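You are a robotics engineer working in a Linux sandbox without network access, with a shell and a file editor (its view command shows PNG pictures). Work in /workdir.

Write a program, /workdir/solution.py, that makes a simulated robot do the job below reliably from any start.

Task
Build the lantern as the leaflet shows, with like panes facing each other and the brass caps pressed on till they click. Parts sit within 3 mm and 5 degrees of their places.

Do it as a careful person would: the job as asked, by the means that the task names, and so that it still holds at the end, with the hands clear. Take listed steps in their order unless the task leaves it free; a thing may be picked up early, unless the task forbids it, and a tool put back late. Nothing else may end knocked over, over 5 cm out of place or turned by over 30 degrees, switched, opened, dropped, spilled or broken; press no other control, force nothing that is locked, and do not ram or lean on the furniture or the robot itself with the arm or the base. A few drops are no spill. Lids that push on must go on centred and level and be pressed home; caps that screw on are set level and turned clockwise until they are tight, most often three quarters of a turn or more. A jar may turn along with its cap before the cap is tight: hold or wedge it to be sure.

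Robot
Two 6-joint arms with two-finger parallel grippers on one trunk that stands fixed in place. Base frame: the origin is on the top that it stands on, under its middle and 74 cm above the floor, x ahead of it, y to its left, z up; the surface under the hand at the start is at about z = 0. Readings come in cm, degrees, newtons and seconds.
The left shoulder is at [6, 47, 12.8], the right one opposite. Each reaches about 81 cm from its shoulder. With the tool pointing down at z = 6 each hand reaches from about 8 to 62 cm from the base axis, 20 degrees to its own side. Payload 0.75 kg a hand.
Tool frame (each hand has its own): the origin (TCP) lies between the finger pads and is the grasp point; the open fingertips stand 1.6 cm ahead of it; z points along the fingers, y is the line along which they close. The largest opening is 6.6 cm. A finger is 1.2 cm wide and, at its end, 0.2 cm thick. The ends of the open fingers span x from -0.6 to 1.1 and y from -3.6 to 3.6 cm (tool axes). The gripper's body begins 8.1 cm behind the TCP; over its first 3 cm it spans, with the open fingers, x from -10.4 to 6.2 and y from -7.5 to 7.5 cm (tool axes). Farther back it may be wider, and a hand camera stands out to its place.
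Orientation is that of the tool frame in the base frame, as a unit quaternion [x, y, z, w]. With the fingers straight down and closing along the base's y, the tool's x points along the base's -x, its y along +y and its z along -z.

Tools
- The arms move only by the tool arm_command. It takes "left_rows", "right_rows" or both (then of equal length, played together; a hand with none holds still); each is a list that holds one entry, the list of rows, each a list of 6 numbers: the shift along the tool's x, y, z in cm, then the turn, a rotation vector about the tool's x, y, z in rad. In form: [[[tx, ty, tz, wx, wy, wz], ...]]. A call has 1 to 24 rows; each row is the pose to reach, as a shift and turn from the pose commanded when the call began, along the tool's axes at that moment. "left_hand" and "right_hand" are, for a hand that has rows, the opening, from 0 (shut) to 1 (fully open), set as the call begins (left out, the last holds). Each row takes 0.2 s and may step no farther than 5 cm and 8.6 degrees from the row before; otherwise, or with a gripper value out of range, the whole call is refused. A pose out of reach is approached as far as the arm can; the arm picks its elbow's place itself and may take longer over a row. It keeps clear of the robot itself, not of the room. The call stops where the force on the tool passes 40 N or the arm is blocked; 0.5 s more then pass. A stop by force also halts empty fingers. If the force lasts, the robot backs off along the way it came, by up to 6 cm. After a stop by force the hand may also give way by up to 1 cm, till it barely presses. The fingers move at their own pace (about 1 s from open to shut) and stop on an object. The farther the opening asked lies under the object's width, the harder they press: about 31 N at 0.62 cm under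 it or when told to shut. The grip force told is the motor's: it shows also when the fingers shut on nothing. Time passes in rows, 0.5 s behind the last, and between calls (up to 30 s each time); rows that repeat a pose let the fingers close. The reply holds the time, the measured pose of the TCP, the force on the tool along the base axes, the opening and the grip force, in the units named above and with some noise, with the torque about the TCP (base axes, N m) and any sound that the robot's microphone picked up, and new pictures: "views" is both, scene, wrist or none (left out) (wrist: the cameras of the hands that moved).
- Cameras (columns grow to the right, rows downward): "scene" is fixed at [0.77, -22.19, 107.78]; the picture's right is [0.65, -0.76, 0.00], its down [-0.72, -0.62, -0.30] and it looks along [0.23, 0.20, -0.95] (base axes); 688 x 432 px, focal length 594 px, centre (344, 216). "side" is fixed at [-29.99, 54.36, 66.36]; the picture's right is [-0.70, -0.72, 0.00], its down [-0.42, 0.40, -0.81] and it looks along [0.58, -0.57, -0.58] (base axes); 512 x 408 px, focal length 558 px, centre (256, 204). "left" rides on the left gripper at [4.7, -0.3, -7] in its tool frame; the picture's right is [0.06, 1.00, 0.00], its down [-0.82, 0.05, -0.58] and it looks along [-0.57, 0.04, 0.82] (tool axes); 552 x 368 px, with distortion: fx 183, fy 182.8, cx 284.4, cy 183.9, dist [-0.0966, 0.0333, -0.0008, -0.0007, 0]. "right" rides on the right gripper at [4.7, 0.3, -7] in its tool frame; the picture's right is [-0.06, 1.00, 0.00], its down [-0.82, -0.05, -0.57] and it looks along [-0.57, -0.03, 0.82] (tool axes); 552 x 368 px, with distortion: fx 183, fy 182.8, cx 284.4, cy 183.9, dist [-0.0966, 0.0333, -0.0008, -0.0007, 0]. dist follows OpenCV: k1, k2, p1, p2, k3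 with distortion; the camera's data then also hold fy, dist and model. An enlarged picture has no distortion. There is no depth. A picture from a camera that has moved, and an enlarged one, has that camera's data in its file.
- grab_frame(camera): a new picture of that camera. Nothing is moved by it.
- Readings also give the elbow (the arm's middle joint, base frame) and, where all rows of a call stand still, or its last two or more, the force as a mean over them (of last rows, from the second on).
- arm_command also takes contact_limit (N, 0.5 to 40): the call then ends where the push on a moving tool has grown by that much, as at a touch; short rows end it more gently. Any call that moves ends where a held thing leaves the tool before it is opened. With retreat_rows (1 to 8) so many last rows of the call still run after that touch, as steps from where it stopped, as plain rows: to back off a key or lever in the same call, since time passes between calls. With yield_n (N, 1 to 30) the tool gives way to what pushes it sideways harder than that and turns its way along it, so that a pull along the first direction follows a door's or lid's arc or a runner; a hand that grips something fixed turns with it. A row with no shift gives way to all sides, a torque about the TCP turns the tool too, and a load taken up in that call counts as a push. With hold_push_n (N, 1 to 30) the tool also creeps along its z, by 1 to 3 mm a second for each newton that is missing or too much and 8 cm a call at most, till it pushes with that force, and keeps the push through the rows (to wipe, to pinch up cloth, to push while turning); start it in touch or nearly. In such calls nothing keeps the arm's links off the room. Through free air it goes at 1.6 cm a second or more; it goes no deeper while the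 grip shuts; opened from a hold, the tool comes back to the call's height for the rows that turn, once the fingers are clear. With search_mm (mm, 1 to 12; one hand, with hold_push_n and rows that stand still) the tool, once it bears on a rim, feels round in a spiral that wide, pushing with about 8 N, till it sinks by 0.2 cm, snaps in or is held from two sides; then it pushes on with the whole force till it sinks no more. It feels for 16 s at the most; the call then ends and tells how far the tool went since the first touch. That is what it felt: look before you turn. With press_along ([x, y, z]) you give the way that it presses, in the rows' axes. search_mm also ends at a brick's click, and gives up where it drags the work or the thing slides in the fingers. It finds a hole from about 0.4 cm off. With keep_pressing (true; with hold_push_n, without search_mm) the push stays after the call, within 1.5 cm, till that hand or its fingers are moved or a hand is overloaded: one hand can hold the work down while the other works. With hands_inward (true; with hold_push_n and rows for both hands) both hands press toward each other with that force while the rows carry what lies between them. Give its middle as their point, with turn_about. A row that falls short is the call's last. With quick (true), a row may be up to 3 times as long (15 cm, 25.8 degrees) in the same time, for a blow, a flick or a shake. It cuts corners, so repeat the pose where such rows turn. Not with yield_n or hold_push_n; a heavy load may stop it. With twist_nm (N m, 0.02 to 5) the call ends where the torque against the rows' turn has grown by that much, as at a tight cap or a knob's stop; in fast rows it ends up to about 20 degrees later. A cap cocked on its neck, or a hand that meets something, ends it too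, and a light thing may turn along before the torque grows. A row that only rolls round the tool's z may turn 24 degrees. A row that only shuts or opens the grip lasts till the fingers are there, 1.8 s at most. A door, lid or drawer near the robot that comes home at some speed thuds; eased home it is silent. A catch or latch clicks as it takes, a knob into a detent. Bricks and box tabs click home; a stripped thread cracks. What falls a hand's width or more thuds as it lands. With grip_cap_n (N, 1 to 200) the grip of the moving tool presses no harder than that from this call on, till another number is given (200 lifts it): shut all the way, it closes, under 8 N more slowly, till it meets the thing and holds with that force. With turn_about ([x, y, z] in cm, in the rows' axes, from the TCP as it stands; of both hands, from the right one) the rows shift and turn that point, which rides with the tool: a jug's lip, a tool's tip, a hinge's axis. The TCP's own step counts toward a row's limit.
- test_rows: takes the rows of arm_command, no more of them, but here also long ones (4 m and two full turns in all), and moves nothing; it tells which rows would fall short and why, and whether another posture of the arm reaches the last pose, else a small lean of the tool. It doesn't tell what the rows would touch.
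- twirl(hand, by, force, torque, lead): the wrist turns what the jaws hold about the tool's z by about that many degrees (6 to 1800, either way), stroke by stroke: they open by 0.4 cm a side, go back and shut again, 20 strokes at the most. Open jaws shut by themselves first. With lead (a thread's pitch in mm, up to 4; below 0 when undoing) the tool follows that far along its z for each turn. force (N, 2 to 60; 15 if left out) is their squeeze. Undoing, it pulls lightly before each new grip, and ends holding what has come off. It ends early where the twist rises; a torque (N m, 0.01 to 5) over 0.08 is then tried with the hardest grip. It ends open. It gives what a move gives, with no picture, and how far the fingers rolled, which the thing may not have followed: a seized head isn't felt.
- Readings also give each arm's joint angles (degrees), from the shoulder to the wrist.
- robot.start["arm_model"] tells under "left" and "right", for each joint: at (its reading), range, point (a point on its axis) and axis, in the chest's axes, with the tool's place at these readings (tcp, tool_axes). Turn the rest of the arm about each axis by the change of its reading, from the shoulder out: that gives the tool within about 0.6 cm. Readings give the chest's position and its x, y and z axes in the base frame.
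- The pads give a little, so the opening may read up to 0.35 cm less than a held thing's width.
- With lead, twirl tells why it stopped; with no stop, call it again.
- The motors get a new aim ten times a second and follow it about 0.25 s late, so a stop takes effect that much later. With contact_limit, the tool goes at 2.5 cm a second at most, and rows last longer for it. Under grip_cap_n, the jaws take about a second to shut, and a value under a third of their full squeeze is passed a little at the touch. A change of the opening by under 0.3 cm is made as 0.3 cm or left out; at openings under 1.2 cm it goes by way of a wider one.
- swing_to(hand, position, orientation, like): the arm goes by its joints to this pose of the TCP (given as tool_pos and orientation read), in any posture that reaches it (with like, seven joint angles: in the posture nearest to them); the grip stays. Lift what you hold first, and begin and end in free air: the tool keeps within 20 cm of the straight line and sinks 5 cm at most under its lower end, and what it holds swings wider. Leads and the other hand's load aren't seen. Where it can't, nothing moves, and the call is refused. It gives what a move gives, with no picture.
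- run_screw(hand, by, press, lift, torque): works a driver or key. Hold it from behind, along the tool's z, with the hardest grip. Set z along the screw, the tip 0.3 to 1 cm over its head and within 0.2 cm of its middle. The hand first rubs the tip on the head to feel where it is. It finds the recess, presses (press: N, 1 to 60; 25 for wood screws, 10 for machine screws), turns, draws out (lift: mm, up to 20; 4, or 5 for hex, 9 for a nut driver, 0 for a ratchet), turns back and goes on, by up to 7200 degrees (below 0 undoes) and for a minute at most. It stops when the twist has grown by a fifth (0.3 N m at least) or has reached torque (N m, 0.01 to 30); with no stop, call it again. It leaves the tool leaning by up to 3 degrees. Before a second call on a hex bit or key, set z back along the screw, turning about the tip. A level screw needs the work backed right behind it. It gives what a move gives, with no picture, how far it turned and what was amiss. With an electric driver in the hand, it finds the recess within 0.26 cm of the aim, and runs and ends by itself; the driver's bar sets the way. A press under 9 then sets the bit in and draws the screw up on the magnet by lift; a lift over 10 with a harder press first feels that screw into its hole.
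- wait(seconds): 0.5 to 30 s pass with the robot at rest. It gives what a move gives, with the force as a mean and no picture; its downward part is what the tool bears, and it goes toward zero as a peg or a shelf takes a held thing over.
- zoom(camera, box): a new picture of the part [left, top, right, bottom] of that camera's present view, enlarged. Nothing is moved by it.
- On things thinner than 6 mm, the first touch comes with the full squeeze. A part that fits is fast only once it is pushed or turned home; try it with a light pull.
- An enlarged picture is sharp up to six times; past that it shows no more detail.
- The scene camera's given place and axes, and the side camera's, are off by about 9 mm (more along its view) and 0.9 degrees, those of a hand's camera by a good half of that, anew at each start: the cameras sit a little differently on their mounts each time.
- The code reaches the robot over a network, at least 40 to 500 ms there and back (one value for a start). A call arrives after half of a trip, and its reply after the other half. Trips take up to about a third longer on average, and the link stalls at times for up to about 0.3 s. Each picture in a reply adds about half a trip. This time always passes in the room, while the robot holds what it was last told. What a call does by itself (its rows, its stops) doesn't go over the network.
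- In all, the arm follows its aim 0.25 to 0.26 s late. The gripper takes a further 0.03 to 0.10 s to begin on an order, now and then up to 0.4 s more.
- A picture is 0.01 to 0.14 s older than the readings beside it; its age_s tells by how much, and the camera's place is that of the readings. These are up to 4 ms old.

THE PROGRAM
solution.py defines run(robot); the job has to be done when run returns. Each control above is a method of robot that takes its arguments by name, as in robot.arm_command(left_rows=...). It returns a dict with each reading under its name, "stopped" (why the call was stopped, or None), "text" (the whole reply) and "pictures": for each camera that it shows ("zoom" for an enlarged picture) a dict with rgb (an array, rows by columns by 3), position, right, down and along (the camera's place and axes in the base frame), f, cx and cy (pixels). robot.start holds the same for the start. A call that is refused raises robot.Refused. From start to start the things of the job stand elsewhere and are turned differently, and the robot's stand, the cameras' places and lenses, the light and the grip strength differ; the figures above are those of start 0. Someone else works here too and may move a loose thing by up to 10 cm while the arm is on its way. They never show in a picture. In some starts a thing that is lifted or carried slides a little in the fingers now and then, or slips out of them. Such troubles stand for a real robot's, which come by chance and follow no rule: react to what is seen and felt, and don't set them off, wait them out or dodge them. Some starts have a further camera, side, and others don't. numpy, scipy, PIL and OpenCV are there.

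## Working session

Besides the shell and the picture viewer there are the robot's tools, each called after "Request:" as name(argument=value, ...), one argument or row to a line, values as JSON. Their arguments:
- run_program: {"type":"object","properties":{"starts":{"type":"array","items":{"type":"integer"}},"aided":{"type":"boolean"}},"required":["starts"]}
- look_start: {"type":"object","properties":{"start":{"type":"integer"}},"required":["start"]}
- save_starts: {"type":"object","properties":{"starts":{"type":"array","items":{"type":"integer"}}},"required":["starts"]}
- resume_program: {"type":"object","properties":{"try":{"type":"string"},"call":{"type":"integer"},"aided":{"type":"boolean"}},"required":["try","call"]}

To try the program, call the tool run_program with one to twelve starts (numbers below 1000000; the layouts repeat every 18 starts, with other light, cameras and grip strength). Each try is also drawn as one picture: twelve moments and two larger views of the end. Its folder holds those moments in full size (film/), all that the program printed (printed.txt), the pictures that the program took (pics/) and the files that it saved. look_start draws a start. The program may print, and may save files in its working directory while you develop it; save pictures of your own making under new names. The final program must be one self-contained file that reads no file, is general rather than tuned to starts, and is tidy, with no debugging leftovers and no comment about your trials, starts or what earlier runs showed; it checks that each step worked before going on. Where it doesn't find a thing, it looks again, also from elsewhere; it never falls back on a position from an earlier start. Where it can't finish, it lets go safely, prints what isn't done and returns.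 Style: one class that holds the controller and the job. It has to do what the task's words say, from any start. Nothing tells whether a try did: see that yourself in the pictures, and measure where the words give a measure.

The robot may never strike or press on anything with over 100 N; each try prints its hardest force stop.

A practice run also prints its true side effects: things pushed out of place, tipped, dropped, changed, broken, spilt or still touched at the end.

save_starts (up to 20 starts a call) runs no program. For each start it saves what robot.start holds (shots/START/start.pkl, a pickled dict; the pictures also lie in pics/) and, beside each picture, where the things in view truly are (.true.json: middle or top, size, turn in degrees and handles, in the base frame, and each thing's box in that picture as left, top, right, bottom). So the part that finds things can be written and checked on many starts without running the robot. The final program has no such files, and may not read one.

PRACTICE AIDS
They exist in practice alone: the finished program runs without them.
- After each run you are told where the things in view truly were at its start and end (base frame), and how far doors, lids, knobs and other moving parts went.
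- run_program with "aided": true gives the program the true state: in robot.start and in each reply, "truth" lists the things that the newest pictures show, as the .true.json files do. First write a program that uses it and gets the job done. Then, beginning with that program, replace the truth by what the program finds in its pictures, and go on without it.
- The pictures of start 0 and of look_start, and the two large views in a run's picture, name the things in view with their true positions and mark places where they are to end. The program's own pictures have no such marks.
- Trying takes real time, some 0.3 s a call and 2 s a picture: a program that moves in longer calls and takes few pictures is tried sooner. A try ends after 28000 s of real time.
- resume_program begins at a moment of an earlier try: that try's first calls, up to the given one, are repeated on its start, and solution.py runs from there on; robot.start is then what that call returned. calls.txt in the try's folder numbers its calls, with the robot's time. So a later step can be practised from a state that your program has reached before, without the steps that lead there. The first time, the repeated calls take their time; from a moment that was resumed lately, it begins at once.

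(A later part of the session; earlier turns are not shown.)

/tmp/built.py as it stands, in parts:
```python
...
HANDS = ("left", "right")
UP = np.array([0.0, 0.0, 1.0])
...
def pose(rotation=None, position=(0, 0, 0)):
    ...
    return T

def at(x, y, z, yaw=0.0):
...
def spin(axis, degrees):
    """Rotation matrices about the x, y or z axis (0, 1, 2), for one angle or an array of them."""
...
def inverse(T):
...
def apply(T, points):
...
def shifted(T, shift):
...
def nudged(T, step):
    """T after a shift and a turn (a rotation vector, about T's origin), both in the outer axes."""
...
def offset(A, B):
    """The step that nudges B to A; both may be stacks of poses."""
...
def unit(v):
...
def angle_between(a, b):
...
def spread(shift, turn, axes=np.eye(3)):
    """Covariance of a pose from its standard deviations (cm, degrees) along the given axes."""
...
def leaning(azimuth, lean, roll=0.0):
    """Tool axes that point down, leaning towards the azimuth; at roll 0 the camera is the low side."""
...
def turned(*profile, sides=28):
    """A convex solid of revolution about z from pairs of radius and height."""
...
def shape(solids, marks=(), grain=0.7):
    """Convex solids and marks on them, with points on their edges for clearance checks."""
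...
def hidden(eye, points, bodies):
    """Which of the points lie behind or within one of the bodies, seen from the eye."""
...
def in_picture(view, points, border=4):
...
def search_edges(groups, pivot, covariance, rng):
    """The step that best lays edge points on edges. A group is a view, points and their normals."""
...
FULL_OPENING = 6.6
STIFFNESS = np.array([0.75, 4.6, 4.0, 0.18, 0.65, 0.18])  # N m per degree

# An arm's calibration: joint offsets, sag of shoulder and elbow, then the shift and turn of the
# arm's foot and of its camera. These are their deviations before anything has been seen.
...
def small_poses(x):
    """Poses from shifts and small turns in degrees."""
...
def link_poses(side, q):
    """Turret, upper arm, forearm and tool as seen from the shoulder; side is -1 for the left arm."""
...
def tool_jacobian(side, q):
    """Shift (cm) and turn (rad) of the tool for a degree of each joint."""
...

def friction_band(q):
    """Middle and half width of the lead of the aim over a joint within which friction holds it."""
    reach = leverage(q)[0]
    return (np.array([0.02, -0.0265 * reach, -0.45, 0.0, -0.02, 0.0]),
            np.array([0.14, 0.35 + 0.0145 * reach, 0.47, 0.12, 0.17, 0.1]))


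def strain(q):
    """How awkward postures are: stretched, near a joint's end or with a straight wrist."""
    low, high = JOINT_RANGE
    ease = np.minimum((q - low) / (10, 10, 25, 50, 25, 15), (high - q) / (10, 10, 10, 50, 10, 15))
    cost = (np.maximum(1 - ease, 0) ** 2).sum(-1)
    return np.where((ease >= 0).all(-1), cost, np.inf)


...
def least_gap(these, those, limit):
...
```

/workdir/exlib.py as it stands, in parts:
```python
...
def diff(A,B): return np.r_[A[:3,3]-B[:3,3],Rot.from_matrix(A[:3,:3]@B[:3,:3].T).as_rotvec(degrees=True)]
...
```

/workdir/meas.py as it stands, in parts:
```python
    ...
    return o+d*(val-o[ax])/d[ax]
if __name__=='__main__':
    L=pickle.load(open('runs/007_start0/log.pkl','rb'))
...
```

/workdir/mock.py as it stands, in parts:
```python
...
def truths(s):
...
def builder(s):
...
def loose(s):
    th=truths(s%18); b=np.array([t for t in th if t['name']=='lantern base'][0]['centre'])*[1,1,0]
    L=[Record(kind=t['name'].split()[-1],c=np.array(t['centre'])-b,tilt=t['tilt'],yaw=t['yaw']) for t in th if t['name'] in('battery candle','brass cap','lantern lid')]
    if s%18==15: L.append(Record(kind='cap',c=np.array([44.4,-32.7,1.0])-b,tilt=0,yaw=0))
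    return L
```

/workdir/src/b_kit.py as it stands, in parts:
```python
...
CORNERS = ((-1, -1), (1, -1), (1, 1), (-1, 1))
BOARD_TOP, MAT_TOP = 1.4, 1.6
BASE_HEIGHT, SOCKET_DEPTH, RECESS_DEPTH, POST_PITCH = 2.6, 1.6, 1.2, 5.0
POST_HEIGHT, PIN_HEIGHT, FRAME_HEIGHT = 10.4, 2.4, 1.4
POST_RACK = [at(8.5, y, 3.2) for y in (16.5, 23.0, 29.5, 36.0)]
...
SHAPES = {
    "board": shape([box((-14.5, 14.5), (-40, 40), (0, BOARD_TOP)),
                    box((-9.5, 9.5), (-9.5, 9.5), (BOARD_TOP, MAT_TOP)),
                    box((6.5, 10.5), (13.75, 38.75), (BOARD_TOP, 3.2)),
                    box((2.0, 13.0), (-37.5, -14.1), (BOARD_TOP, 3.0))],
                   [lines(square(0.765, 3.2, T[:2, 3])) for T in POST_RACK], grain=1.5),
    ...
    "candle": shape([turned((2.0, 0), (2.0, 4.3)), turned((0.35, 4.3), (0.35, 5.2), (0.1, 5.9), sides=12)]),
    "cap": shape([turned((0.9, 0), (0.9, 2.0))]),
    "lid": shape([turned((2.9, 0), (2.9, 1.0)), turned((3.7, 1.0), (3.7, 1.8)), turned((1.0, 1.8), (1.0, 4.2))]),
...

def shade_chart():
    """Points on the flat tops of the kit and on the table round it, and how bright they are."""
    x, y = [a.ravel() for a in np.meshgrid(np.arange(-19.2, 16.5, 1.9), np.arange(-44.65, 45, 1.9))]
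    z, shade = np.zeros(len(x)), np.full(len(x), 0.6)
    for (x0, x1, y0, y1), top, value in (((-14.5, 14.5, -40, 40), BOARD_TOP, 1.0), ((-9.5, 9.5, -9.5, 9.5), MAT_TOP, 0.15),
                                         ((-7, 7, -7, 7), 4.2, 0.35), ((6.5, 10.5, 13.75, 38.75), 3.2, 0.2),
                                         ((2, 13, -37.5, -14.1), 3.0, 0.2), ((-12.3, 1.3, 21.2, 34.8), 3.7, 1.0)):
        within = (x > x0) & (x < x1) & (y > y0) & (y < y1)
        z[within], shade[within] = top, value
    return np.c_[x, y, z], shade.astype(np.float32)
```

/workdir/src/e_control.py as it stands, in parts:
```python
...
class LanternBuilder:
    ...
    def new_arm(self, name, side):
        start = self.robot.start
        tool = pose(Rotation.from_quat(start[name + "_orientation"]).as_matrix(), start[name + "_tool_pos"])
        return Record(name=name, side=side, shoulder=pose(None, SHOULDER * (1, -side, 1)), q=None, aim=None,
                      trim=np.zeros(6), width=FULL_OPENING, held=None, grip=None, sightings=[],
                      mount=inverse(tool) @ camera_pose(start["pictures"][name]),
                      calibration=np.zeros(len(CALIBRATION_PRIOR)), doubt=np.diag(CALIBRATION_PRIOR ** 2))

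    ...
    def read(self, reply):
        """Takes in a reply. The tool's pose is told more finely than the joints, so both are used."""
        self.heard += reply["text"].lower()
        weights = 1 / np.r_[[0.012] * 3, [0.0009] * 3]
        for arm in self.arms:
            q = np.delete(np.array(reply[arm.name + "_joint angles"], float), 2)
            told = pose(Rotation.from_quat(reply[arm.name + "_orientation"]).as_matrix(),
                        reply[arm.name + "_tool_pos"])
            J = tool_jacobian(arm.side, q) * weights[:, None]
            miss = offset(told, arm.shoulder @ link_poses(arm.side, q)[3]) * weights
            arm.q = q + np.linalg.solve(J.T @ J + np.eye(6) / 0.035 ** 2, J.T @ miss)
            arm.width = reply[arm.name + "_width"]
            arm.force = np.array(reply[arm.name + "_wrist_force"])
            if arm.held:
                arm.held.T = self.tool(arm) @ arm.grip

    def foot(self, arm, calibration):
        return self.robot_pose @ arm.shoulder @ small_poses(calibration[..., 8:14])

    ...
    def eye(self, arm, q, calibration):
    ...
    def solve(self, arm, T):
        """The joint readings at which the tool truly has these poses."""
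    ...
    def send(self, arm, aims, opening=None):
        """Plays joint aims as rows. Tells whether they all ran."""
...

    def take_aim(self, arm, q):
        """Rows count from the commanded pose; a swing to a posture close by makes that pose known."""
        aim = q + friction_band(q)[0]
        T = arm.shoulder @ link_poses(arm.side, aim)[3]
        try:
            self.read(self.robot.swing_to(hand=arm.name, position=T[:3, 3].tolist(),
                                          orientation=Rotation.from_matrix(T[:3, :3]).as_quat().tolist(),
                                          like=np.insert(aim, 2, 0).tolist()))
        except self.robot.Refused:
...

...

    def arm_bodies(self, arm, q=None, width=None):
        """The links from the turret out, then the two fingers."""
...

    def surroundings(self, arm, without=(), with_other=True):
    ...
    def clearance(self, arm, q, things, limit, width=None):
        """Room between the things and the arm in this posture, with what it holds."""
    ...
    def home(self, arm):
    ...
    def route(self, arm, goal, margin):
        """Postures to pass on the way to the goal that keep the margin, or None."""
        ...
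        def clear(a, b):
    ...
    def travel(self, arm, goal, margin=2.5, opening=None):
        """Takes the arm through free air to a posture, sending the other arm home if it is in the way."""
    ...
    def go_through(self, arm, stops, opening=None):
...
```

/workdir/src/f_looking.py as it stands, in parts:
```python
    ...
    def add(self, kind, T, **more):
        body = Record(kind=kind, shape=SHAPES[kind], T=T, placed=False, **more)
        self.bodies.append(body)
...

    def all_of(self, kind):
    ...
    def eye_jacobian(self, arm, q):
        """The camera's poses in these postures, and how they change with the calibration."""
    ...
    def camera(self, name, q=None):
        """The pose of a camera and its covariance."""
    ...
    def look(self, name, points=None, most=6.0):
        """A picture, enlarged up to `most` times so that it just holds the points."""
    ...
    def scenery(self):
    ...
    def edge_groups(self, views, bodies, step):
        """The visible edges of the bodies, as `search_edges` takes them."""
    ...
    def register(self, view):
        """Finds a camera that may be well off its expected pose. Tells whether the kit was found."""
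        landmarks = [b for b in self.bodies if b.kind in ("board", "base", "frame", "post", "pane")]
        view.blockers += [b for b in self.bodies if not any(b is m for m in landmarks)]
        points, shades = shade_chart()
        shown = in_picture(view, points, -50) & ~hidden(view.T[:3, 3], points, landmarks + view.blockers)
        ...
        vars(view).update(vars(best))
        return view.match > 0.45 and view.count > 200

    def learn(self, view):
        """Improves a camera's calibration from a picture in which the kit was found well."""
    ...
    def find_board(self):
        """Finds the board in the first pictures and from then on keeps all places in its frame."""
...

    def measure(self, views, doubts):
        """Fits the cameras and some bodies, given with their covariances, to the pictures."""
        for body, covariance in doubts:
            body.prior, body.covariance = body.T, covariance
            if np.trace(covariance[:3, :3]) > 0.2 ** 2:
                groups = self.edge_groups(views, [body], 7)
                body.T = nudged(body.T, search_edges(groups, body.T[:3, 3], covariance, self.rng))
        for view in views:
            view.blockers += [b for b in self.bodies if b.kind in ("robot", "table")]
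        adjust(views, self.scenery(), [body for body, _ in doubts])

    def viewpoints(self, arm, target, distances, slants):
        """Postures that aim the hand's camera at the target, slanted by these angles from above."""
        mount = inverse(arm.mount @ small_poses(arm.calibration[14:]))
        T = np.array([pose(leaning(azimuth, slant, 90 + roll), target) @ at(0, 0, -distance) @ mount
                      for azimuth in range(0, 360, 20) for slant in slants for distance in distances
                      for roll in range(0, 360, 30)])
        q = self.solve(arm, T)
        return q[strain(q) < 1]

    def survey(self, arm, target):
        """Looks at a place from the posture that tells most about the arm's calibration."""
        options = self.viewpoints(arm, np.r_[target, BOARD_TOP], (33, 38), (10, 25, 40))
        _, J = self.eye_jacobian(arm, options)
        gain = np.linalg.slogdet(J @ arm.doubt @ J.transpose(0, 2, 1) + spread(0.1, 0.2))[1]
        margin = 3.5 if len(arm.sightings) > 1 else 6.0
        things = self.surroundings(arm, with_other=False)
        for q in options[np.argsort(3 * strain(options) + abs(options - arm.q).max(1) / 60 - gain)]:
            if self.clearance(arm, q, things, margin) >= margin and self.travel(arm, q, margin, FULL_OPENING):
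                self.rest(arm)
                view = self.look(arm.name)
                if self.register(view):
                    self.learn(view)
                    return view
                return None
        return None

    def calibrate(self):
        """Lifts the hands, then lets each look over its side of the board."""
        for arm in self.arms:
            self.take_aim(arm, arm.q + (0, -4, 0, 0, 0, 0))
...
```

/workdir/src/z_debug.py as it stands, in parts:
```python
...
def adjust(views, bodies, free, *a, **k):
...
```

View /workdir/v/a.png

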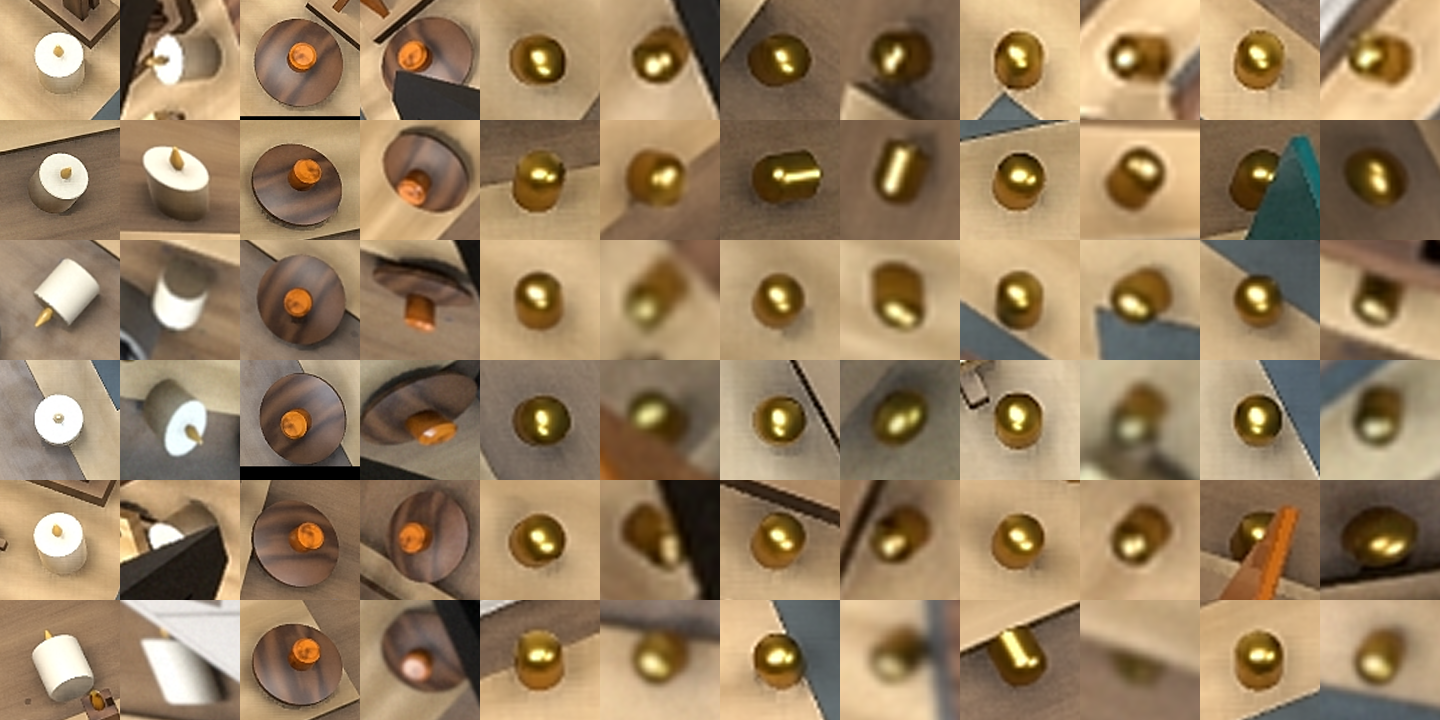

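```bash
cd /workdir; python3 - <<'E'
s=open('src/d_arm.py').read()
a=s.index('def friction_band'); b=s.index('def strain')
s=s[:a]+'''def lever_arms(side, q, point=HAND_CENTRE):
    """How far a point of the tool sinks for a radian of each joint: the lever of a weight there."""
    height = (link_poses(side, q[..., None, :] + np.vstack([np.zeros(6), 0.01 * np.eye(6)]))[3] @ np.r_[point, 1])[..., 2]
    return (height[..., :1] - height[..., 1:]) / np.radians(0.01)


def lead_terms(side, q, directions):
    """What the lead of an aim over its joint depends on, for joints that move in these directions."""
    lever = lever_arms(side, q)
    return np.stack([np.ones_like(lever), lever, directions + 0 * lever, directions * abs(lever)], -1)


'''+s[b:]
s=s.replace('''# An arm's calibration''','''HAND_CENTRE = np.array([-1.5, 0.0, -13.0])

# Weight and friction keep each joint behind its aim. The factors of `lead_terms` are learnt while
# the arms move; they start from these values and deviations.
LEAD_FACTORS = np.array([[0.02, 0, 0.13, 0], [0.17, -0.0305, 0.28, 0.0164], [-0.05, -0.013, 0.25, 0.006],
                         [0.03, -0.045, 0.11, 0], [0.02, -0.038, 0.13, 0], [0, 0, 0.06, 0]])
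LEAD_DEVIATIONS = np.array([[0.05, 0, 0.05, 0], [0.2, 0.008, 0.15, 0.005], [0.15, 0.006, 0.1, 0.004],
                            [0.06, 0.015, 0.05, 0.005], [0.06, 0.015, 0.05, 0.005], [0.05, 0.01, 0.04, 0]])

# An arm's calibration''').replace("# N m per degree\n\n","# N m per degree\n")
open('src/d_arm.py','w').write(s)

s=open('src/e_control.py').read()
s=s.replace("trim=np.zeros(6), width=FULL_OPENING,","factors=LEAD_FACTORS.copy(), factor_doubt=np.diag(LEAD_DEVIATIONS.ravel() ** 2),\n                      width=FULL_OPENING,")
s=s.replace('''            if arm.held:
                arm.held.T = self.tool(arm) @ arm.grip
''','''            if arm.held:
                arm.held.T = self.tool(arm) @ arm.grip
                if arm.width < 0.4 * HANDLING[arm.held.kind].width:
                    arm.held.lost, arm.held = True, None
''')
a=s.index('    def take_aim'); b=s.index('    def arm_bodies')
s=s[:a]+'''    def aims_for(self, arm, q, directions):
        """The aims that bring the joints to q when they move in these directions (0: at rest)."""
        aims = q + (lead_terms(arm.side, q, directions) * arm.factors).sum(-1)
        if arm.held:
            weight = 0.0981 * HANDLING[arm.held.kind].mass
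            aims -= weight * lever_arms(arm.side, q, apply(arm.grip, arm.held.shape.centre)) / STIFFNESS
        return aims

    def take_aim(self, arm, q):
        """Rows count from the commanded pose; a swing to a posture close by makes that pose known."""
        aim = self.aims_for(arm, q, np.zeros(6))
        T = arm.shoulder @ link_poses(arm.side, aim)[3]
        try:
            self.read(self.robot.swing_to(hand=arm.name, position=T[:3, 3].tolist(),
                                          orientation=Rotation.from_matrix(T[:3, :3]).as_quat().tolist(),
                                          like=np.insert(aim, 2, 0).tolist()))
        except self.robot.Refused:
            aim = self.aims_for(arm, arm.q, np.zeros(6))
        arm.aim = aim

    def follow(self, arm, path, opening=None, touching=False):
        """Leads the joints along a path, each aim running ahead by what friction holds back."""
        start = trailing = arm.q
        directions = []
        for q in path:
            trailing = np.clip(trailing, q - 0.03, q + 0.03)
            directions.append((q - trailing) / 0.03)
        aims = list(self.aims_for(arm, np.array(path), np.array(directions)))
        done = self.send(arm, aims + aims[-1:], opening)
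        if done and not touching:
            self.learn_leads(arm, start, path[-1], directions[-1])
        return done

    def learn_leads(self, arm, start, goal, directions):
        """Updates the lead factors from where the joints have come to rest in free air."""
        moved = arm.q - start
        directions = np.where(abs(goal - start) > 0.08, directions, np.where(abs(moved) > 0.12, np.sign(moved), 0))
        used = np.flatnonzero(abs(directions) > 0.9)
        arm.factor_doubt += np.kron(np.eye(6), np.diag([0.02 + 0.05 * min(abs(moved).max() / 30, 1), 0, 0, 0]) ** 2)
        H = (np.eye(6)[:, :, None] * lead_terms(arm.side, arm.q, directions)).reshape(6, 24)[used]
        miss = (arm.aim - self.aims_for(arm, arm.q, directions))[used]
        wobble = np.linalg.inv(tool_jacobian(arm.side, arm.q))[used, 3:] * np.radians(0.22)
        S = H @ arm.factor_doubt @ H.T + wobble @ wobble.T + 0.07 ** 2 * np.eye(len(used))
        if len(used) and miss @ np.linalg.solve(S, miss) < 60:
            gain = np.linalg.solve(S, H @ arm.factor_doubt).T
            arm.factors += (gain @ miss).reshape(6, 4)
            arm.factor_doubt -= gain @ H @ arm.factor_doubt

    def set_fingers(self, arm, opening):
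        return self.send(arm, [arm.aim] * 3, opening)

    def glide(self, arm, T, pace=1.0, opening=None, touching=False):
        """Moves the tool in a straight line, by pace cm a row. Tells whether it could."""
        start = self.tool(arm)
        step = offset(T, start)
        count = int(max(np.linalg.norm(step[:3]), np.degrees(np.linalg.norm(step[3:])) / 3) / pace) + 1
        path = self.solve(arm, np.array([nudged(start, step * (k + 1) / count) for k in range(count)]))
        if not np.isfinite(path).all() or abs(np.diff(np.vstack([arm.q, path]), axis=0)).max() > 25:
            return False
        return self.follow(arm, path, opening, touching)

    def settle(self, arm, T, point=(0, 0, 0), within=0.1, rounds=4, pace=0.6):
        """Glides to T, and again till this point of the tool is where T wants it. Tells the miss."""
        goal = T
        for _ in range(rounds):
            if not self.glide(arm, goal, pace):
                return np.inf
            now = self.tool(arm)
            miss = apply(T, point) - apply(now, point)
            askew = np.degrees(np.linalg.norm(offset(T, now)[3:])) > 1.0
            if np.linalg.norm(miss * (1, 1, 0.5)) < within and not askew:
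                break
            goal = T if askew else shifted(now, miss)
        return np.linalg.norm(miss * (1, 1, 0.5))

'''+s[b:]
open('src/e_control.py','w').write(s)

s=open('src/f_looking.py').read()
a=s.index('    def measure('); b=len(s)
s=s[:a]+'''    def measure(self, views, doubts):
        """Fits the cameras and some bodies, given with their covariances, to the pictures."""
        for view in views:
            view.blockers += [b for b in self.bodies if b.kind in ("robot", "table")]
        for body, covariance in doubts:
            body.prior, body.covariance = body.T, covariance
        for body, covariance in doubts:
            if np.trace(covariance[:3, :3]) > 0.2 ** 2:
                groups = self.edge_groups(views, [body], 7)
                body.T = nudged(body.T, search_edges(groups, body.T[:3, 3], covariance, self.rng))
        adjust(views, self.scenery(), [body for body, _ in doubts])

    def viewpoints(self, arm, target, distances, slants):
        """Postures that show the target clear of the fingers, slanted by these angles from above."""
        mount = pose(spin(0, -20)) @ inverse(arm.mount @ small_poses(arm.calibration[14:]))
        T = np.array([pose(leaning(azimuth, slant, 90 + roll), target) @ at(0, 0, -distance) @ mount
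                      for azimuth in range(0, 360, 20) for slant in slants for distance in distances
                      for roll in range(0, 360, 30)])
        q = self.solve(arm, T)
        return q[strain(q) < 1]

    def survey(self, arm, target):
        """Looks at a place from the posture that tells most about the arm's calibration."""
        options = self.viewpoints(arm, np.r_[target, BOARD_TOP], (33, 38), (10, 25, 40))
        _, J = self.eye_jacobian(arm, options)
        gain = np.linalg.slogdet(J @ arm.doubt @ J.transpose(0, 2, 1) + spread(0.1, 0.2))[1]
        margin = 3.5 if len(arm.sightings) > 1 else 6.0
        things = self.surroundings(arm, with_other=False)
        for q in options[np.argsort(3 * strain(options) + abs(options - arm.q).max(1) / 60 - gain)]:
            if self.clearance(arm, q, things, margin) >= margin and self.travel(arm, q, margin, FULL_OPENING):
                view = self.look(arm.name)
                if self.register(view):
                    self.learn(view)
                return [view]
        return []

    def calibrate(self, arm):
        """Lets a hand look over its side of the board till its pictures agree with its joints."""
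        views = []
        places = [(x, -arm.side * y) for x, y in ((0, 3), (0, 12), (-12, 8), (2, 28), (8, 3), (-3, 0))]
        for turn, place in enumerate(places * 3):
            views += self.survey(arm, place)
            if turn >= len(places) - 1:
                priors = [self.camera(arm.name, view.q) for view in views]
                arm.sightings = []
                for view, (T, covariance) in zip(views, priors):
                    view.prior, view.covariance = T, covariance + spread(0.15, 0.25)
                    if self.register(view) and np.linalg.norm(offset(view.T, T)[:3]) < 1:
                        self.learn(view)
                if len(arm.sightings) >= 5:
                    break
        self.travel(arm, self.home(arm))
        return views if len(arm.sightings) >= 5 else []

'''
s=s.replace("placed=False, **more","placed=False, lost=False, **more")
s=s.replace("""        view.blockers += [b for b in self.bodies if not any(b is m for m in landmarks)]
""","""        view.blockers += [b for b in self.bodies if not any(b is m for m in landmarks + view.blockers)]
""")
s=s.replace("return view.match > 0.45 and view.count > 200","return view.match > 0.5 and view.count > 200")
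open('src/f_looking.py','w').write(s)

s=open('src/b_kit.py').read()
s=s.replace('''

def shade_chart''','''
# How each kind of part is held: the pads' points on it with the azimuths that the tool may lean
# towards (None: any), how far ahead of the TCP they touch, its width there, the opening on the way
# to it and from it, how far the fingers draw back, how far it sinks into its place, and its mass.
SQUARE = (0, 90, 180, 270)
HANDLING = {
    "candle": Record(pads=[((0, 0, 3.0), None)], ahead=0.5, width=4.0, wide=6.4, loose=5.2, back=5.0,
                     sink=RECESS_DEPTH, mass=0.04),
    "post": Record(pads=[((0, 0, 8.9), SQUARE)], ahead=0.4, width=2.2, wide=4.2, loose=3.6, back=6.5,
                   sink=SOCKET_DEPTH, mass=0.035),
    "pane": Record(pads=[((x, 0, 9.3), (0, 180)) for x in (0, -1.5, 1.5)], ahead=0.8, width=0.6, wide=2.8,
                   loose=1.8, back=5.0, sink=POST_HEIGHT, mass=0.06),
    "frame": Record(pads=[(spin(2, a) @ (4.925, 0, 0.7), (a - 90, a + 90)) for a in SQUARE], ahead=0.7, width=3.75,
                    wide=5.8, loose=4.8, back=4.5, sink=PIN_HEIGHT, mass=0.11),
    "cap": Record(pads=[((0, 0, 1.0), None)], ahead=1.0, width=1.8, wide=3.8, loose=3.0, back=3.5,
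                  sink=PIN_HEIGHT - FRAME_HEIGHT, mass=0.03),
    "lid": Record(pads=[((0, 0, 3.2), None)], ahead=0.8, width=2.0, wide=4.4, loose=3.4, back=4.0,
                  sink=1.0, mass=0.04),
}
ROUND = ("candle", "cap", "lid")


def shade_chart''')
s=s.replace('"cap": shape([turned((0.9, 0), (0.9, 2.0))])','"cap": shape([turned((0.9, 0), (0.9, 1.25), (0.78, 1.6), (0.5, 1.87), (0.15, 2.0))], grain=0.4)')
open('src/b_kit.py','w').write(s)
E
cat > src/h_planning.py <<'E'
    # ------------------------------------------------------------ planning

    def grasps(self, part):
        """Tool poses in the part's frame, with how far each leans from the part's axis."""
        handling = HANDLING[part.kind]
        up = part.T[2, :3]
        downhill = np.degrees(np.arctan2(-up[1], -up[0]))
        anyhow = (downhill,) if up[2] < 0.7 else downhill + np.arange(0, 360, 15)
        options = [(pose(leaning(azimuth, lean, roll), point) @ at(0, 0, -handling.ahead), lean)
                   for point, azimuths in handling.pads for azimuth in azimuths or anyhow
                   for lean in (0, 15, 28, 38, 46, 53, 60) for roll in (0, 180) if lean or not roll]
        return np.array([G for G, _ in options]), np.array([lean for _, lean in options], float)

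    def stations(self, part, T, rise):
        """Tool poses round a grasp at T: the grasp itself, drawn back, and lifted."""
        lifted = T.copy()
        lifted[..., 2, 3] += rise
        return T, T @ at(0, 0, -HANDLING[part.kind].back), lifted

    def room(self, arm, part, T, rise, opening, things):
        """The least room that the hand has at a grasp's stations; fingers may come closer."""
        gap = 2.0
        grasp, back, lifted = self.stations(part, T, rise)
        for station in (grasp, back, (grasp + back) / 2, lifted):
            parts = self.arm_bodies(arm, self.solve(arm, station), opening)
            gap = least_gap(parts[4:], things, gap - 0.7) + 0.7
            gap = least_gap(parts[2:4], things, gap)
            if gap < 0.75:
                break
        return gap

    def plan(self, part, goals, rise, arms=None, start=None):
        """The best arm and grasp to take the part to one of the goals, which it comes down on from `rise` above."""
        handling = HANDLING[part.kind]
        start = part.T if start is None else start
        grasps, leans = self.grasps(Record(kind=part.kind, T=start))
        goals = np.array(goals)
        lift = min(handling.sink, 2.0) + 1.5
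        options = []
        for arm in arms or self.arms:
            picks, puts = start @ grasps, goals[:, None] @ grasps
            costs = [np.max([strain(self.solve(arm, T)) for T in self.stations(part, poses, height)], 0)
                     for poses, height in ((picks, lift), (puts, rise))]
            off_middle = np.linalg.norm((grasps @ (0, 0, handling.ahead, 1))[:, :2], axis=1)
            total = costs[0] + costs[1] + (leans / 45) ** 2 + 0.1 * off_middle
            options += [(total[k, g], arm, k, g) for k, g in np.argwhere(np.isfinite(total))]
        options.sort(key=lambda option: option[0])
        best, rooms = None, {}
        things = [b for b in self.bodies if b is not part]
        for cost, arm, k, g in options:
            if best and cost >= best.cost:
                break
            for T, height, opening in ((start @ grasps[g], lift, handling.wide), (goals[k] @ grasps[g], rise, handling.loose)):
                key = arm.name, opening, T.round(2).tobytes()
                if key not in rooms:
                    rooms[key] = self.room(arm, part, T, height, opening, things)
                cost += 0.6 * (2 - rooms[key]) ** 2 if rooms[key] >= 0.75 else np.inf
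                if cost == np.inf:
                    break
            if cost < (best.cost if best else np.inf):
                best = Record(cost=cost, arm=arm, grasp=grasps[g], goal=goals[k], lift=lift)
        return best

    def turns(self, part, T):
        """The poses in which the part would sit at T just as well."""
        step = 15 if part.kind in ROUND else {"post": 360, "pane": 180, "frame": 90}[part.kind]
        return [T @ at(0, 0, 0, yaw) for yaw in range(0, 360, step)]

    def watch(self, arm, points, postures):
        """Posts the other hand where it sees the points, clear of the arm's coming postures."""
        other, target = self.other(arm), points.mean(0)
        coming = [b for q in postures for b in self.arm_bodies(arm, q)]
        options = np.vstack([other.q, self.viewpoints(other, target, (19, 25, 32), (45, 58, 70))])
        eyes = self.eye(other, options, other.calibration)
        screens = [b for b in self.bodies if b is not arm.held] + self.arm_bodies(arm)
        own = unit((target - self.camera(arm.name)[0][:3, 3]) * (1, 1, 0))
        scores, shares = [], {}
        for q, T in zip(options, eyes):
            key = T[:3, 3].round(1).tobytes()
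            if key not in shares:
                shares[key] = 1 - hidden(T[:3, 3], points, screens).mean()
            sight = target - T[:3, 3]
            aimed = angle_between(sight, T[:3, :3] @ spin(0, 20)[:, 2]) < 22
            slant = angle_between(sight, -UP)
            scores.append(aimed * (6 * shares[key] - np.linalg.norm(sight) / 14 - abs(slant - 58) / 30
                                   - 0.7 * abs(unit(sight) @ own) - strain(q) - abs(q - other.q).max() / 90
                                   + 0.3 * (q is options[0]) + 9))
        things = self.surroundings(other) + coming
        for k in np.argsort(scores)[::-1][:120]:
            if scores[k] > 0 and self.clearance(other, options[k], things, 3.0) >= 3.0:
                if k == 0 or self.go_through(other, self.route(other, options[k], 2.5)):
                    return True
        if self.clearance(other, other.q, coming, 3.0) < 3.0:
            self.travel(other, self.home(other))
        return False

    def pictures_of(self, points, frame):
        """Pictures, each framing the given points, from all cameras that see a good part of `points`."""
        views = []
        held = [arm.held for arm in self.arms]
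        screens = ([b for b in self.bodies if not any(b is h for h in held)]
                   + [b for arm in self.arms for b in self.arm_bodies(arm)])
        for name in (*HANDS, *self.cameras):
            T = self.camera(name)[0]
            lens = self.robot.start["pictures"][name]
            probe = Record(T=T, f=lens["f"], centre=np.array([lens["cx"], lens["cy"]]),
                           size=np.array(lens["rgb"].shape[1::-1]))
            shown = in_picture(probe, points) & ~hidden(T[:3, 3], points, screens)
            if shown.mean() > (0.15 if name in HANDS else 0.5):
                views.append(self.look(name, frame))
        return views

E
cat > src/i_handling.py <<'E'
    # ------------------------------------------------------------ taking and putting

    def around(self, T, kind, margin):
        """The corners of a box round a part at T."""
        points = apply(T, SHAPES[kind].points)
        return np.array(list(itertools.product(*zip(points.min(0) - margin, points.max(0) + margin))))

    def without_spin(self, part, before):
        """A round part's turn about its own axis can't be seen; it keeps the one that it had."""
        if part.kind in ROUND:
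            turn = Rotation.align_vectors([part.T[:3, 2]], [before[:3, 2]])[0].as_matrix()
            part.T = pose(turn @ before[:3, :3], part.T[:3, 3])

    def inspect(self, arm, part):
        """Measures a part that lies ahead of the hand. Tells whether it is there."""
        before = part.T
        views = [self.look(arm.name, self.around(part.T, part.kind, 4.0))]
        shift, turn = ((0.4, 0.4, 0.05), (3, 3, 3)) if part.kind in ROUND else ((0.15, 0.15, 0.03), (0.5, 0.5, 2))
        self.measure(views, [(part, spread(shift, turn))])
        self.without_spin(part, before)
        if part.match < 0.3:
            part.T, part.lost = before, True
        return not part.lost

    def take(self, part, plan):
        """Grasps the part and lifts it clear. Tells whether the hand has it."""
        arm, handling = plan.arm, HANDLING[part.kind]
        back = at(0, 0, -handling.back)
        if not self.travel(arm, self.solve(arm, part.T @ plan.grasp @ back), opening=handling.wide):
            return False
        if not self.inspect(arm, part):
            return False
        T = part.T @ plan.grasp
        self.settle(arm, T @ at(0, 0, 1.5 - handling.back), within=0.25, rounds=2)
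        if self.settle(arm, T, within=0.12, rounds=3) < 0.5:
            self.set_fingers(arm, 0)
            if abs(arm.width - handling.width + 0.1) < 0.4:
                arm.held, arm.grip = part, inverse(self.tool(arm)) @ part.T
                arm.grip[1, 3] -= apply(arm.grip, apply(plan.grasp, (0, 0, handling.ahead)))[1]
                self.glide(arm, shifted(self.tool(arm), plan.lift * UP), 0.5, touching=True)
                return arm.held is part
            self.set_fingers(arm, handling.wide)
        self.glide(arm, self.tool(arm) @ back)
        part.lost = True
        return False

    def grip_doubt(self, arm, slack):
        """Covariance of a held part's pose: the pads fix some of it, the rest may slide."""
        tool = self.tool(arm)
        covariance = spread((slack, 0.1, slack), (1.0, 10 * slack, 1.0), tool[:3, :3])
        carry = np.eye(6)
        carry[:3, 3:] = np.cross(np.eye(3), arm.held.T[:3, 3] - tool[:3, 3]).T
        return carry @ covariance @ carry.T

    def target_of(self, part, site):
        """The pose at the site that is nearest to the way in which the part is turned now."""
        T = site.where()
        if part.kind in ROUND:
            return pose(Rotation.align_vectors([T[:3, 2]], [part.T[:3, 2]])[0].as_matrix() @ part.T[:3, :3], T[:3, 3])
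        return max(site.turns(T), key=lambda option: np.trace(option[:3, :3].T @ part.T[:3, :3]))

    def contact_points(self, part, goal, sink):
        """The part's lowest points as it is now, and where they will first touch."""
        points = part.shape.points
        points = points[points[:, 2] < points[:, 2].min() + 0.5]
        points = points[::max(1, len(points) // 24)]
        return np.vstack([apply(part.T, points), apply(goal, points) + (sink + 0.1) * UP])

    def sight(self, arm, site, slack):
        """Measures the held part together with what it goes into. Tells whether it was seen."""
        part, before = arm.held, arm.held.T
        points = self.contact_points(part, self.target_of(part, site), site.sink)
        frame = np.vstack([points + d for d in np.vstack([np.eye(3), -np.eye(3)]) * 2.5] + [self.tool(arm)[:3, 3]])
        views = self.pictures_of(np.vstack([points, apply(part.T, part.shape.points[::8])]), frame)
        if not views:
            return False
        part.T = before = self.tool(arm) @ arm.grip
        self.measure(views, [(part, self.grip_doubt(arm, slack))] + site.doubts)
        self.without_spin(part, before)
        if part.match < 0.25:
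            part.T = before
            return False
        arm.grip = inverse(self.tool(arm)) @ part.T
        return True

    def put(self, arm, plan, site):
        """Brings the held part over its site, measures, and lowers it in. Tells whether it went in."""
        part = arm.held
        tip = apply(arm.grip, (0, 0, part.shape.points[:, 2].min()))

        def tool_at(height):
            return shifted(self.target_of(part, site) @ inverse(arm.grip), height * UP)

        hover = shifted(plan.goal @ inverse(arm.grip), site.rise * UP)
        if not self.travel(arm, self.solve(arm, hover)) or arm.held is not part:
            return False
        self.watch(arm, self.contact_points(part, plan.goal, site.sink),
                   [self.solve(arm, T) for T in self.stations(part, tool_at(0), site.rise)])
        self.sight(arm, site, 0.3)
        for attempt in range(6):
            if arm.held is not part:
                return False
            if attempt == 0:
                self.settle(arm, tool_at(site.rise - 0.4), tip, 0.15, 2)
            self.settle(arm, tool_at(site.sink + 0.7), tip, 0.12, 2)
            self.sight(arm, site, 0.1 if attempt == 0 else 0.2)
            self.settle(arm, tool_at(site.sink + 0.35), tip, 0.07, 4)
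            depth = min(site.sink + 0.15, 1.0)
            self.glide(arm, tool_at(site.sink - depth), 0.25, touching=True)
            print("   entered", apply(self.tool(arm), tip) - apply(tool_at(site.sink), tip), arm.force)
            if arm.held is part and self.height_over(part, site) < site.sink - 0.5 * depth:
                self.glide(arm, tool_at(-0.2), 0.7, touching=True)
                self.sight(arm, site, 0.2)
                print("   down", offset(part.T, self.target_of(part, site))[:3], arm.force)
                if arm.held is part and self.height_over(part, site) < site.sink - 0.6 * depth:
                    return True
            if arm.held is part:
                self.glide(arm, shifted(self.tool(arm), (site.sink + 0.9 - self.height_over(part, site)) * UP), touching=True)
        return False

    def height_over(self, part, site):
        return part.T[2, 3] - site.where()[2, 3]

    def let_go(self, arm):
        """Opens the fingers and draws them back from the part."""
        handling, arm.held = HANDLING[arm.held.kind], None
        self.follow(arm, [arm.q], touching=True)
        self.set_fingers(arm, handling.loose)
        self.glide(arm, self.tool(arm) @ at(0, 0, -handling.back), 0.8)

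    def sits(self, part, site):
        """Looks at a part that has been let go. Tells whether it sits where it belongs."""
        goal = part.T = self.target_of(part, site)
        points = apply(goal, part.shape.points[::4])
        self.bodies = [b for b in self.bodies if b is not part]
        views = self.pictures_of(points[~hidden(goal[:3, 3] + 99 * UP, points, [self.base])], self.around(goal, part.kind, 2.5))
        self.bodies.append(part)
        self.measure(views, [(part, spread((0.1, 0.1, 0.3), (0.7, 0.7, 2)))] + site.doubts)
        self.without_spin(part, goal)
        miss = offset(part.T, self.target_of(part, site))
        print("   sits", part.kind, "%.2f" % part.match, miss[:3], np.degrees(miss[3:]))
        return part.match > 0.3 and np.linalg.norm(miss[:3]) < 0.25 and np.degrees(np.linalg.norm(miss[3:])) < 5

    def carry(self, part, plan, site):
        """One try at taking a part to a site."""
        if not self.take(part, plan):
            return False
        seated = self.put(plan.arm, plan, site)
        if plan.arm.held is part:
            self.let_go(plan.arm)
        return seated and self.sits(part, site)

E
cat > src/j_job.py <<'E'
    # ------------------------------------------------------------ the leaflet's steps

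    def site(self, part, where, doubts, over=0.0):
        """A place for a part: its pose, what that depends on, and how high the part comes in."""
        sink = HANDLING[part.kind].sink
        return Record(where=where, doubts=doubts, sink=sink, rise=sink + over + 1.2, turns=lambda T: self.turns(part, T))

    def base_doubt(self):
        return [(self.base, spread((0.08, 0.08, 0.01), (0.03, 0.03, 0.5)))]

    def post_doubts(self, posts):
        return [(post, spread((0.04, 0.04, 0.02), (0.3, 0.3, 1.5))) for post in posts]

    def fit(self, part, site):
        """Takes a part to its site, by way of another place if no single grasp will do."""
        for _ in range(2):
            plan = self.plan(part, site.turns(site.where()), site.rise)
            print("FIT", part.kind, part.T[:3, 3], plan and (plan.arm.name, round(plan.cost, 2), plan.grasp[:3, 2].round(2), plan.grasp[:3, 0].round(2)))
            if plan and self.carry(part, plan, site):
                part.placed = True
                return True
            return False

    def socket_site(self, post, corner):
        T = at(*POST_PITCH * np.array(corner), BASE_HEIGHT, {(-1, 1): 0, (1, 1): -90, (1, -1): 180, (-1, -1): 90}[corner])
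        return self.site(post, lambda: self.base.T @ T, self.base_doubt())

    def stand_post(self, corner):
        """Stands the handiest post in this corner, turning it in the rack first if need be."""
        posts = [p for p in self.all_of("post") if not p.placed]
        site = self.socket_site(posts[0], corner)
        options = []
        for post, yaw in itertools.product(posts, (0, 90, -90, 180)):
            turned_pose = post.T @ at(0, 0, 0, yaw)
            plan = self.plan(post, [site.where()], site.rise, start=turned_pose)
            if plan:
                options.append((plan.cost + (1.5 if yaw else 0), yaw, post))
        for _, yaw, post in sorted(options, key=lambda option: option[0]):
            if yaw:
                hole = min(POST_RACK, key=lambda T: np.linalg.norm(T[:3, 3] - post.T[:3, 3]))
                T = hole @ at(0, 0, 0, 90 * round((np.degrees(np.arctan2(post.T[1, 0], post.T[0, 0])) + yaw) / 90))
                if not self.fit(post, self.site(post, lambda: T, [])):
                    return False
            self.posts[corner] = post
            return self.fit(post, site)
        return False

    def groove_site(self, pane, first, second):
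        posts = self.posts[first], self.posts[second]

        def where():
            ends = [apply(a.T, (0, 0, POST_HEIGHT)) + 0.8 * max(a.T[:3, 0], -a.T[:3, 1], key=(b.T - a.T)[:3, 3].dot)
                    for a, b in (posts, posts[::-1])]
            x, y, _ = ends[1] - ends[0]
            return at(*np.mean(ends, 0)[:2], MAT_TOP + BASE_HEIGHT, np.degrees(np.arctan2(y, x)))

        return self.site(pane, where, self.base_doubt() + self.post_doubts(posts), over=PIN_HEIGHT - 0.5)

    def slide_in_panes(self):
        panes = sorted(self.all_of("pane"), key=lambda pane: -pane.T[1, 3])
        sides = (((-1, 1), (1, 1)), ((1, -1), (1, 1)), ((-1, -1), (1, -1)), ((-1, -1), (-1, 1)))
        return all(self.fit(pane, self.groove_site(pane, *side)) for pane, side in zip(panes, sides))

    def lay_frame(self):
        posts = list(self.posts.values())

        def where():
            middle = np.mean([apply(post.T, (0, 0, POST_HEIGHT + 1.5)) for post in posts], 0)
            return pose(self.base.T[:3, :3], (*middle[:2], MAT_TOP + BASE_HEIGHT + POST_HEIGHT))

        return self.fit(self.frame, self.site(self.frame, where, self.base_doubt() + self.post_doubts(posts)))

    def frame_doubt(self):
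        return [(self.frame, spread((0.06, 0.06, 0.03), (0.2, 0.2, 0.5)))]

    def put_cap(self, cap, corner):
        post = self.posts[corner]
        site = self.site(cap, lambda: at(*apply(post.T, (0, 0, POST_HEIGHT + FRAME_HEIGHT))),
                         self.base_doubt() + self.frame_doubt() + self.post_doubts([post]))
        return self.fit(cap, site)

    def put_lid(self):
        lid = self.all_of("lid")[0]
        site = self.site(lid, lambda: self.frame.T @ at(0, 0, FRAME_HEIGHT - HANDLING["lid"].sink),
                         self.base_doubt() + self.frame_doubt(), over=1.5)
        return self.fit(lid, site)

    def put_candle(self):
        candle = self.all_of("candle")[0]
        return self.fit(candle, self.site(candle, lambda: self.base.T @ at(0, 0, BASE_HEIGHT - RECESS_DEPTH), self.base_doubt()))

    def prepare(self):
        self.posts = {}
        self.find_board()
        for arm in self.arms:
            self.take_aim(arm, arm.q + (0, -4, 0, 0, 0, 0))
        for arm in self.arms:
            self.travel(arm, self.home(arm), 5.0, FULL_OPENING)
        views = self.calibrate(self.arms[0])
        self.robot_pose[:] = self.robot_pose @ at(*self.arms[0].calibration[8:10], 0)
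        self.arms[0].calibration[8:10] = 0
        return views + self.calibrate(self.arms[1])

E
cat >> src/z_debug.py <<'E'
import sys
_log = open('log.txt', 'w', buffering=1)
_print = print
def print(*a, **k): _print(*a, file=_log, **k)
def add_truth(me):
    th = me.robot.start['truth']; b = np.array([t for t in th if t['name'] == 'lantern base'][0]['centre']) * [1, 1, 0]
    for t in th:
        k = t['name'].split()[-1]
        if k in ROUND and t['tilt'] < 45: me.add(k, at(*(np.array(t['centre']) - b - UP * t['size'][2] / 2)))
def dump(me, name='state.pkl', **more):
    pickle.dump(dict(bodies=me.bodies, arms=me.arms, robot_pose=me.robot_pose, cameras=me.cameras, **more), open(name, 'wb'))
E
cat > t7.py <<'E'
exec(open('mock.py').read())
# planning only
def setup(s):
    me=builder(s); me.find_board(); b=[t for t in truths(s) if t['name']=='lantern base'][0]['centre']
    me.robot_pose[:]=inverse(at(b[0],b[1],0)); me.posts={}
    for a in me.arms: a.q=me.home(a)
    for t in loose(s):
        h={'cap':1,'candle':2.95,'lid':2.1}[t.kind]
        R=spin(2,t.yaw)@spin(1,t.tilt); me.add(t.kind,pose(R,t.c)@at(0,0,-h))
    def carry(part,plan,site):
        part.T=plan.goal; return True
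    me.carry=carry
    return me
if __name__=='__main__':
  for s in map(int,sys.argv[1:]):
    me=setup(s); print('==',s); t0=time.time()
    me.put_candle()
    for c in((1,-1),(-1,-1),(1,1),(-1,1)): me.stand_post(c)
    me.slide_in_panes(); me.lay_frame()
    for cap,c in zip(me.all_of('cap'),CORNERS[::-1]): me.put_cap(cap,c)
    me.put_lid(); print(time.time()-t0)
E
python3 t7.py 0 3 14
```

```text
== 0
FIT candle [ 3.2  14.2   1.45] ('left', np.float64(0.69), array([-0.33, -0.33, -0.88]), array([ 0.62,  0.62, -0.47]))
FIT post [ 8.5 23.   3.2] ('left', np.float64(0.69), array([ 0.  ,  0.47, -0.88]), array([-0.  ,  0.88,  0.47]))
FIT post [ 8.5 16.5  3.2] ('left', np.float64(0.11), array([-0.26,  0.  , -0.97]), array([ 0.97, -0.  , -0.26]))
FIT post [ 8.5 29.5  3.2] ('left', np.float64(0.11), array([ 0.26,  0.  , -0.97]), array([-0.97,  0.  , -0.26]))
FIT post [ 8.5 36.   3.2] ('left', np.float64(0.0), array([ 0.,  0., -1.]), array([-1.,  0., -0.]))
FIT pane [  7.5 -16.5   1.4] ('right', np.float64(1.02), array([ 0.62,  0.  , -0.79]), array([-0.79,  0.  , -0.62]))
FIT pane [  7.5 -22.7   1.4] ('right', np.float64(0.2), array([ 0.26,  0.  , -0.97]), array([-0.97,  0.  , -0.26]))
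FIT pane [  7.5 -28.9   1.4] ('right', np.float64(0.0), array([ 0.,  0., -1.]), array([-1.,  0., -0.]))
FIT pane [  7.5 -35.1   1.4] ('right', np.float64(0.11), array([ 0.26,  0.  , -0.97]), array([-0.97,  0.  , -0.26]))
FIT frame [-5.5 28.   2.3] ('left', np.float64(0.68), array([-0., -0., -1.]), array([ 0.,  1., -0.]))
FIT cap [ -6.3 -37.4   1.4] ('right', np.float64(1.24), array([-0., -0., -1.]), array([ 1.,  0., -0.]))
FIT cap [ 12.8 -41.7   0. ] ('right', np.float64(1.28), array([ 0.25,  0.07, -0.97]), array([-0.93, -0.25, -0.26]))
FIT cap [10.6  9.7  1.4] ('left', np.float64(1.75), array([-0.12, -0.45, -0.88]), array([ 0.23,  0.85, -0.47]))
FIT cap [12.4  0.2  1.4] None
FIT lid [ -2.4 -16.9   1.4] ('right', np.float64(0.02), array([-0., -0., -1.]), array([ 1.,  0., -0.]))
7.383201360702515
== 3
FIT candle [-18.4  -17.4    0.05] ('right', np.float64(0.18), array([-0., -0., -1.]), array([ 1.,  0., -0.]))
FIT post [ 8.5 16.5  3.2] ('left', np.float64(0.11), array([ 0.26,  0.  , -0.97]), array([-0.97,  0.  , -0.26]))
FIT post [ 8.5 16.5  3.2] ('right', np.float64(0.93), array([-0.62,  0.  , -0.79]), array([ 0.79, -0.  , -0.62]))
FIT post [ 8.5 36.   3.2] ('left', np.float64(1.25), array([-0.47,  0.  , -0.88]), array([-0.88, -0.  ,  0.47]))
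FIT post [ 8.5 23.   3.2] ('left', np.float64(0.39), array([ 0.47,  0.  , -0.88]), array([-0.88,  0.  , -0.47]))
FIT post [ 8.5 29.5  3.2] ('left', np.float64(0.11), array([-0.  , -0.26, -0.97]), array([ 0.  ,  0.97, -0.26]))
FIT pane [  7.5 -16.5   1.4] ('right', np.float64(0.45), array([ 0.47,  0.  , -0.88]), array([-0.88,  0.  , -0.47]))
FIT pane [  7.5 -22.7   1.4] ('right', np.float64(0.14), array([ 0.26,  0.  , -0.97]), array([-0.97,  0.  , -0.26]))
FIT pane [  7.5 -28.9   1.4] ('right', np.float64(0.0), array([ 0.,  0., -1.]), array([-1.,  0., -0.]))
FIT pane [  7.5 -35.1   1.4] ('right', np.float64(0.0), array([ 0.,  0., -1.]), array([-1.,  0., -0.]))
FIT frame [-5.5 28.   2.3] ('left', np.float64(1.2), array([ 0.47, -0.  , -0.88]), array([-0.88,  0.  , -0.47]))
FIT cap [13.8 -9.1  1.4] ('right', np.float64(0.87), array([-0.,  0., -1.]), array([ 0.87, -0.5 , -0.  ]))
FIT cap [  8.4  -45.37   0.88] ('right', np.float64(2.99), array([ 0.8,  0. , -0.6]), array([-0.6,  0. , -0.8]))
FIT cap [-11.7  -0.3   1.4] ('right', np.float64(1.28), array([-0.07, -0.25, -0.97]), array([-0.25, -0.93,  0.26]))
FIT cap [ 16.7 -25.7   0. ] ('right', np.float64(0.87), array([-0.,  0., -1.]), array([ 0.26, -0.97, -0.  ]))
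FIT lid [-10.  -27.4   1.4] ('right', np.float64(0.0), array([-0., -0., -1.]), array([ 1.,  0., -0.]))
6.8480284214019775
== 14
FIT candle [-18.8   -2.1    0.05] ('right', np.float64(0.2), array([ 0., -0., -1.]), array([-0.97,  0.26, -0.  ]))
FIT post [ 8.5 16.5  3.2] ('left', np.float64(0.11), array([ 0.26,  0.  , -0.97]), array([-0.97,  0.  , -0.26]))
FIT post [ 8.5 16.5  3.2] ('left', np.float64(1.05), array([ 0.  ,  0.72, -0.69]), array([-0.  , -0.69, -0.72]))
FIT post [ 8.5 36.   3.2] ('left', np.float64(1.27), array([-0.  , -0.72, -0.69]), array([ 0.  ,  0.69, -0.72]))
FIT post [ 8.5 23.   3.2] ('left', np.float64(0.39), array([ 0.47,  0.  , -0.88]), array([-0.88,  0.  , -0.47]))
FIT post [ 8.5 29.5  3.2] ('left', np.float64(0.11), array([ 0.26,  0.  , -0.97]), array([-0.97,  0.  , -0.26]))
FIT pane [  7.5 -16.5   1.4] ('right', np.float64(1.99), array([ 0.72,  0.  , -0.69]), array([-0.69,  0.  , -0.72]))
FIT pane [  7.5 -22.7   1.4] ('right', np.float64(0.93), array([ 0.62,  0.  , -0.79]), array([-0.79,  0.  , -0.62]))
FIT pane [  7.5 -28.9   1.4] ('right', np.float64(0.22), array([ 0.26,  0.  , -0.97]), array([-0.97,  0.  , -0.26]))
FIT pane [  7.5 -35.1   1.4] ('right', np.float64(0.2), array([ 0.26,  0.  , -0.97]), array([-0.97,  0.  , -0.26]))
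FIT frame [-5.5 28.   2.3] ('left', np.float64(0.99), array([ 0.26, -0.  , -0.97]), array([-0.97,  0.  , -0.26]))
FIT cap [-19.1 -10.    0. ] ('left', np.float64(1.28), array([-0.25, -0.07, -0.97]), array([ 0.93,  0.25, -0.26]))
FIT cap [  6.7 -42.4   0. ] ('right', np.float64(1.76), array([ 0.47,  0.  , -0.88]), array([-0.88,  0.  , -0.47]))
FIT cap [-17.5 -23.2   0. ] ('right', np.float64(1.28), array([ 0.26,  0.  , -0.97]), array([-0.97,  0.  , -0.26]))
FIT cap [-15.4  -9.    0. ] ('right', np.float64(1.61), array([-0.26, -0.  , -0.97]), array([-0.97, -0.  ,  0.26]))
FIT lid [-12.6 -34.1   1.4] ('right', np.float64(0.11), array([-0.22,  0.13, -0.97]), array([ 0.84, -0.48, -0.26]))
9.699100732803345
```

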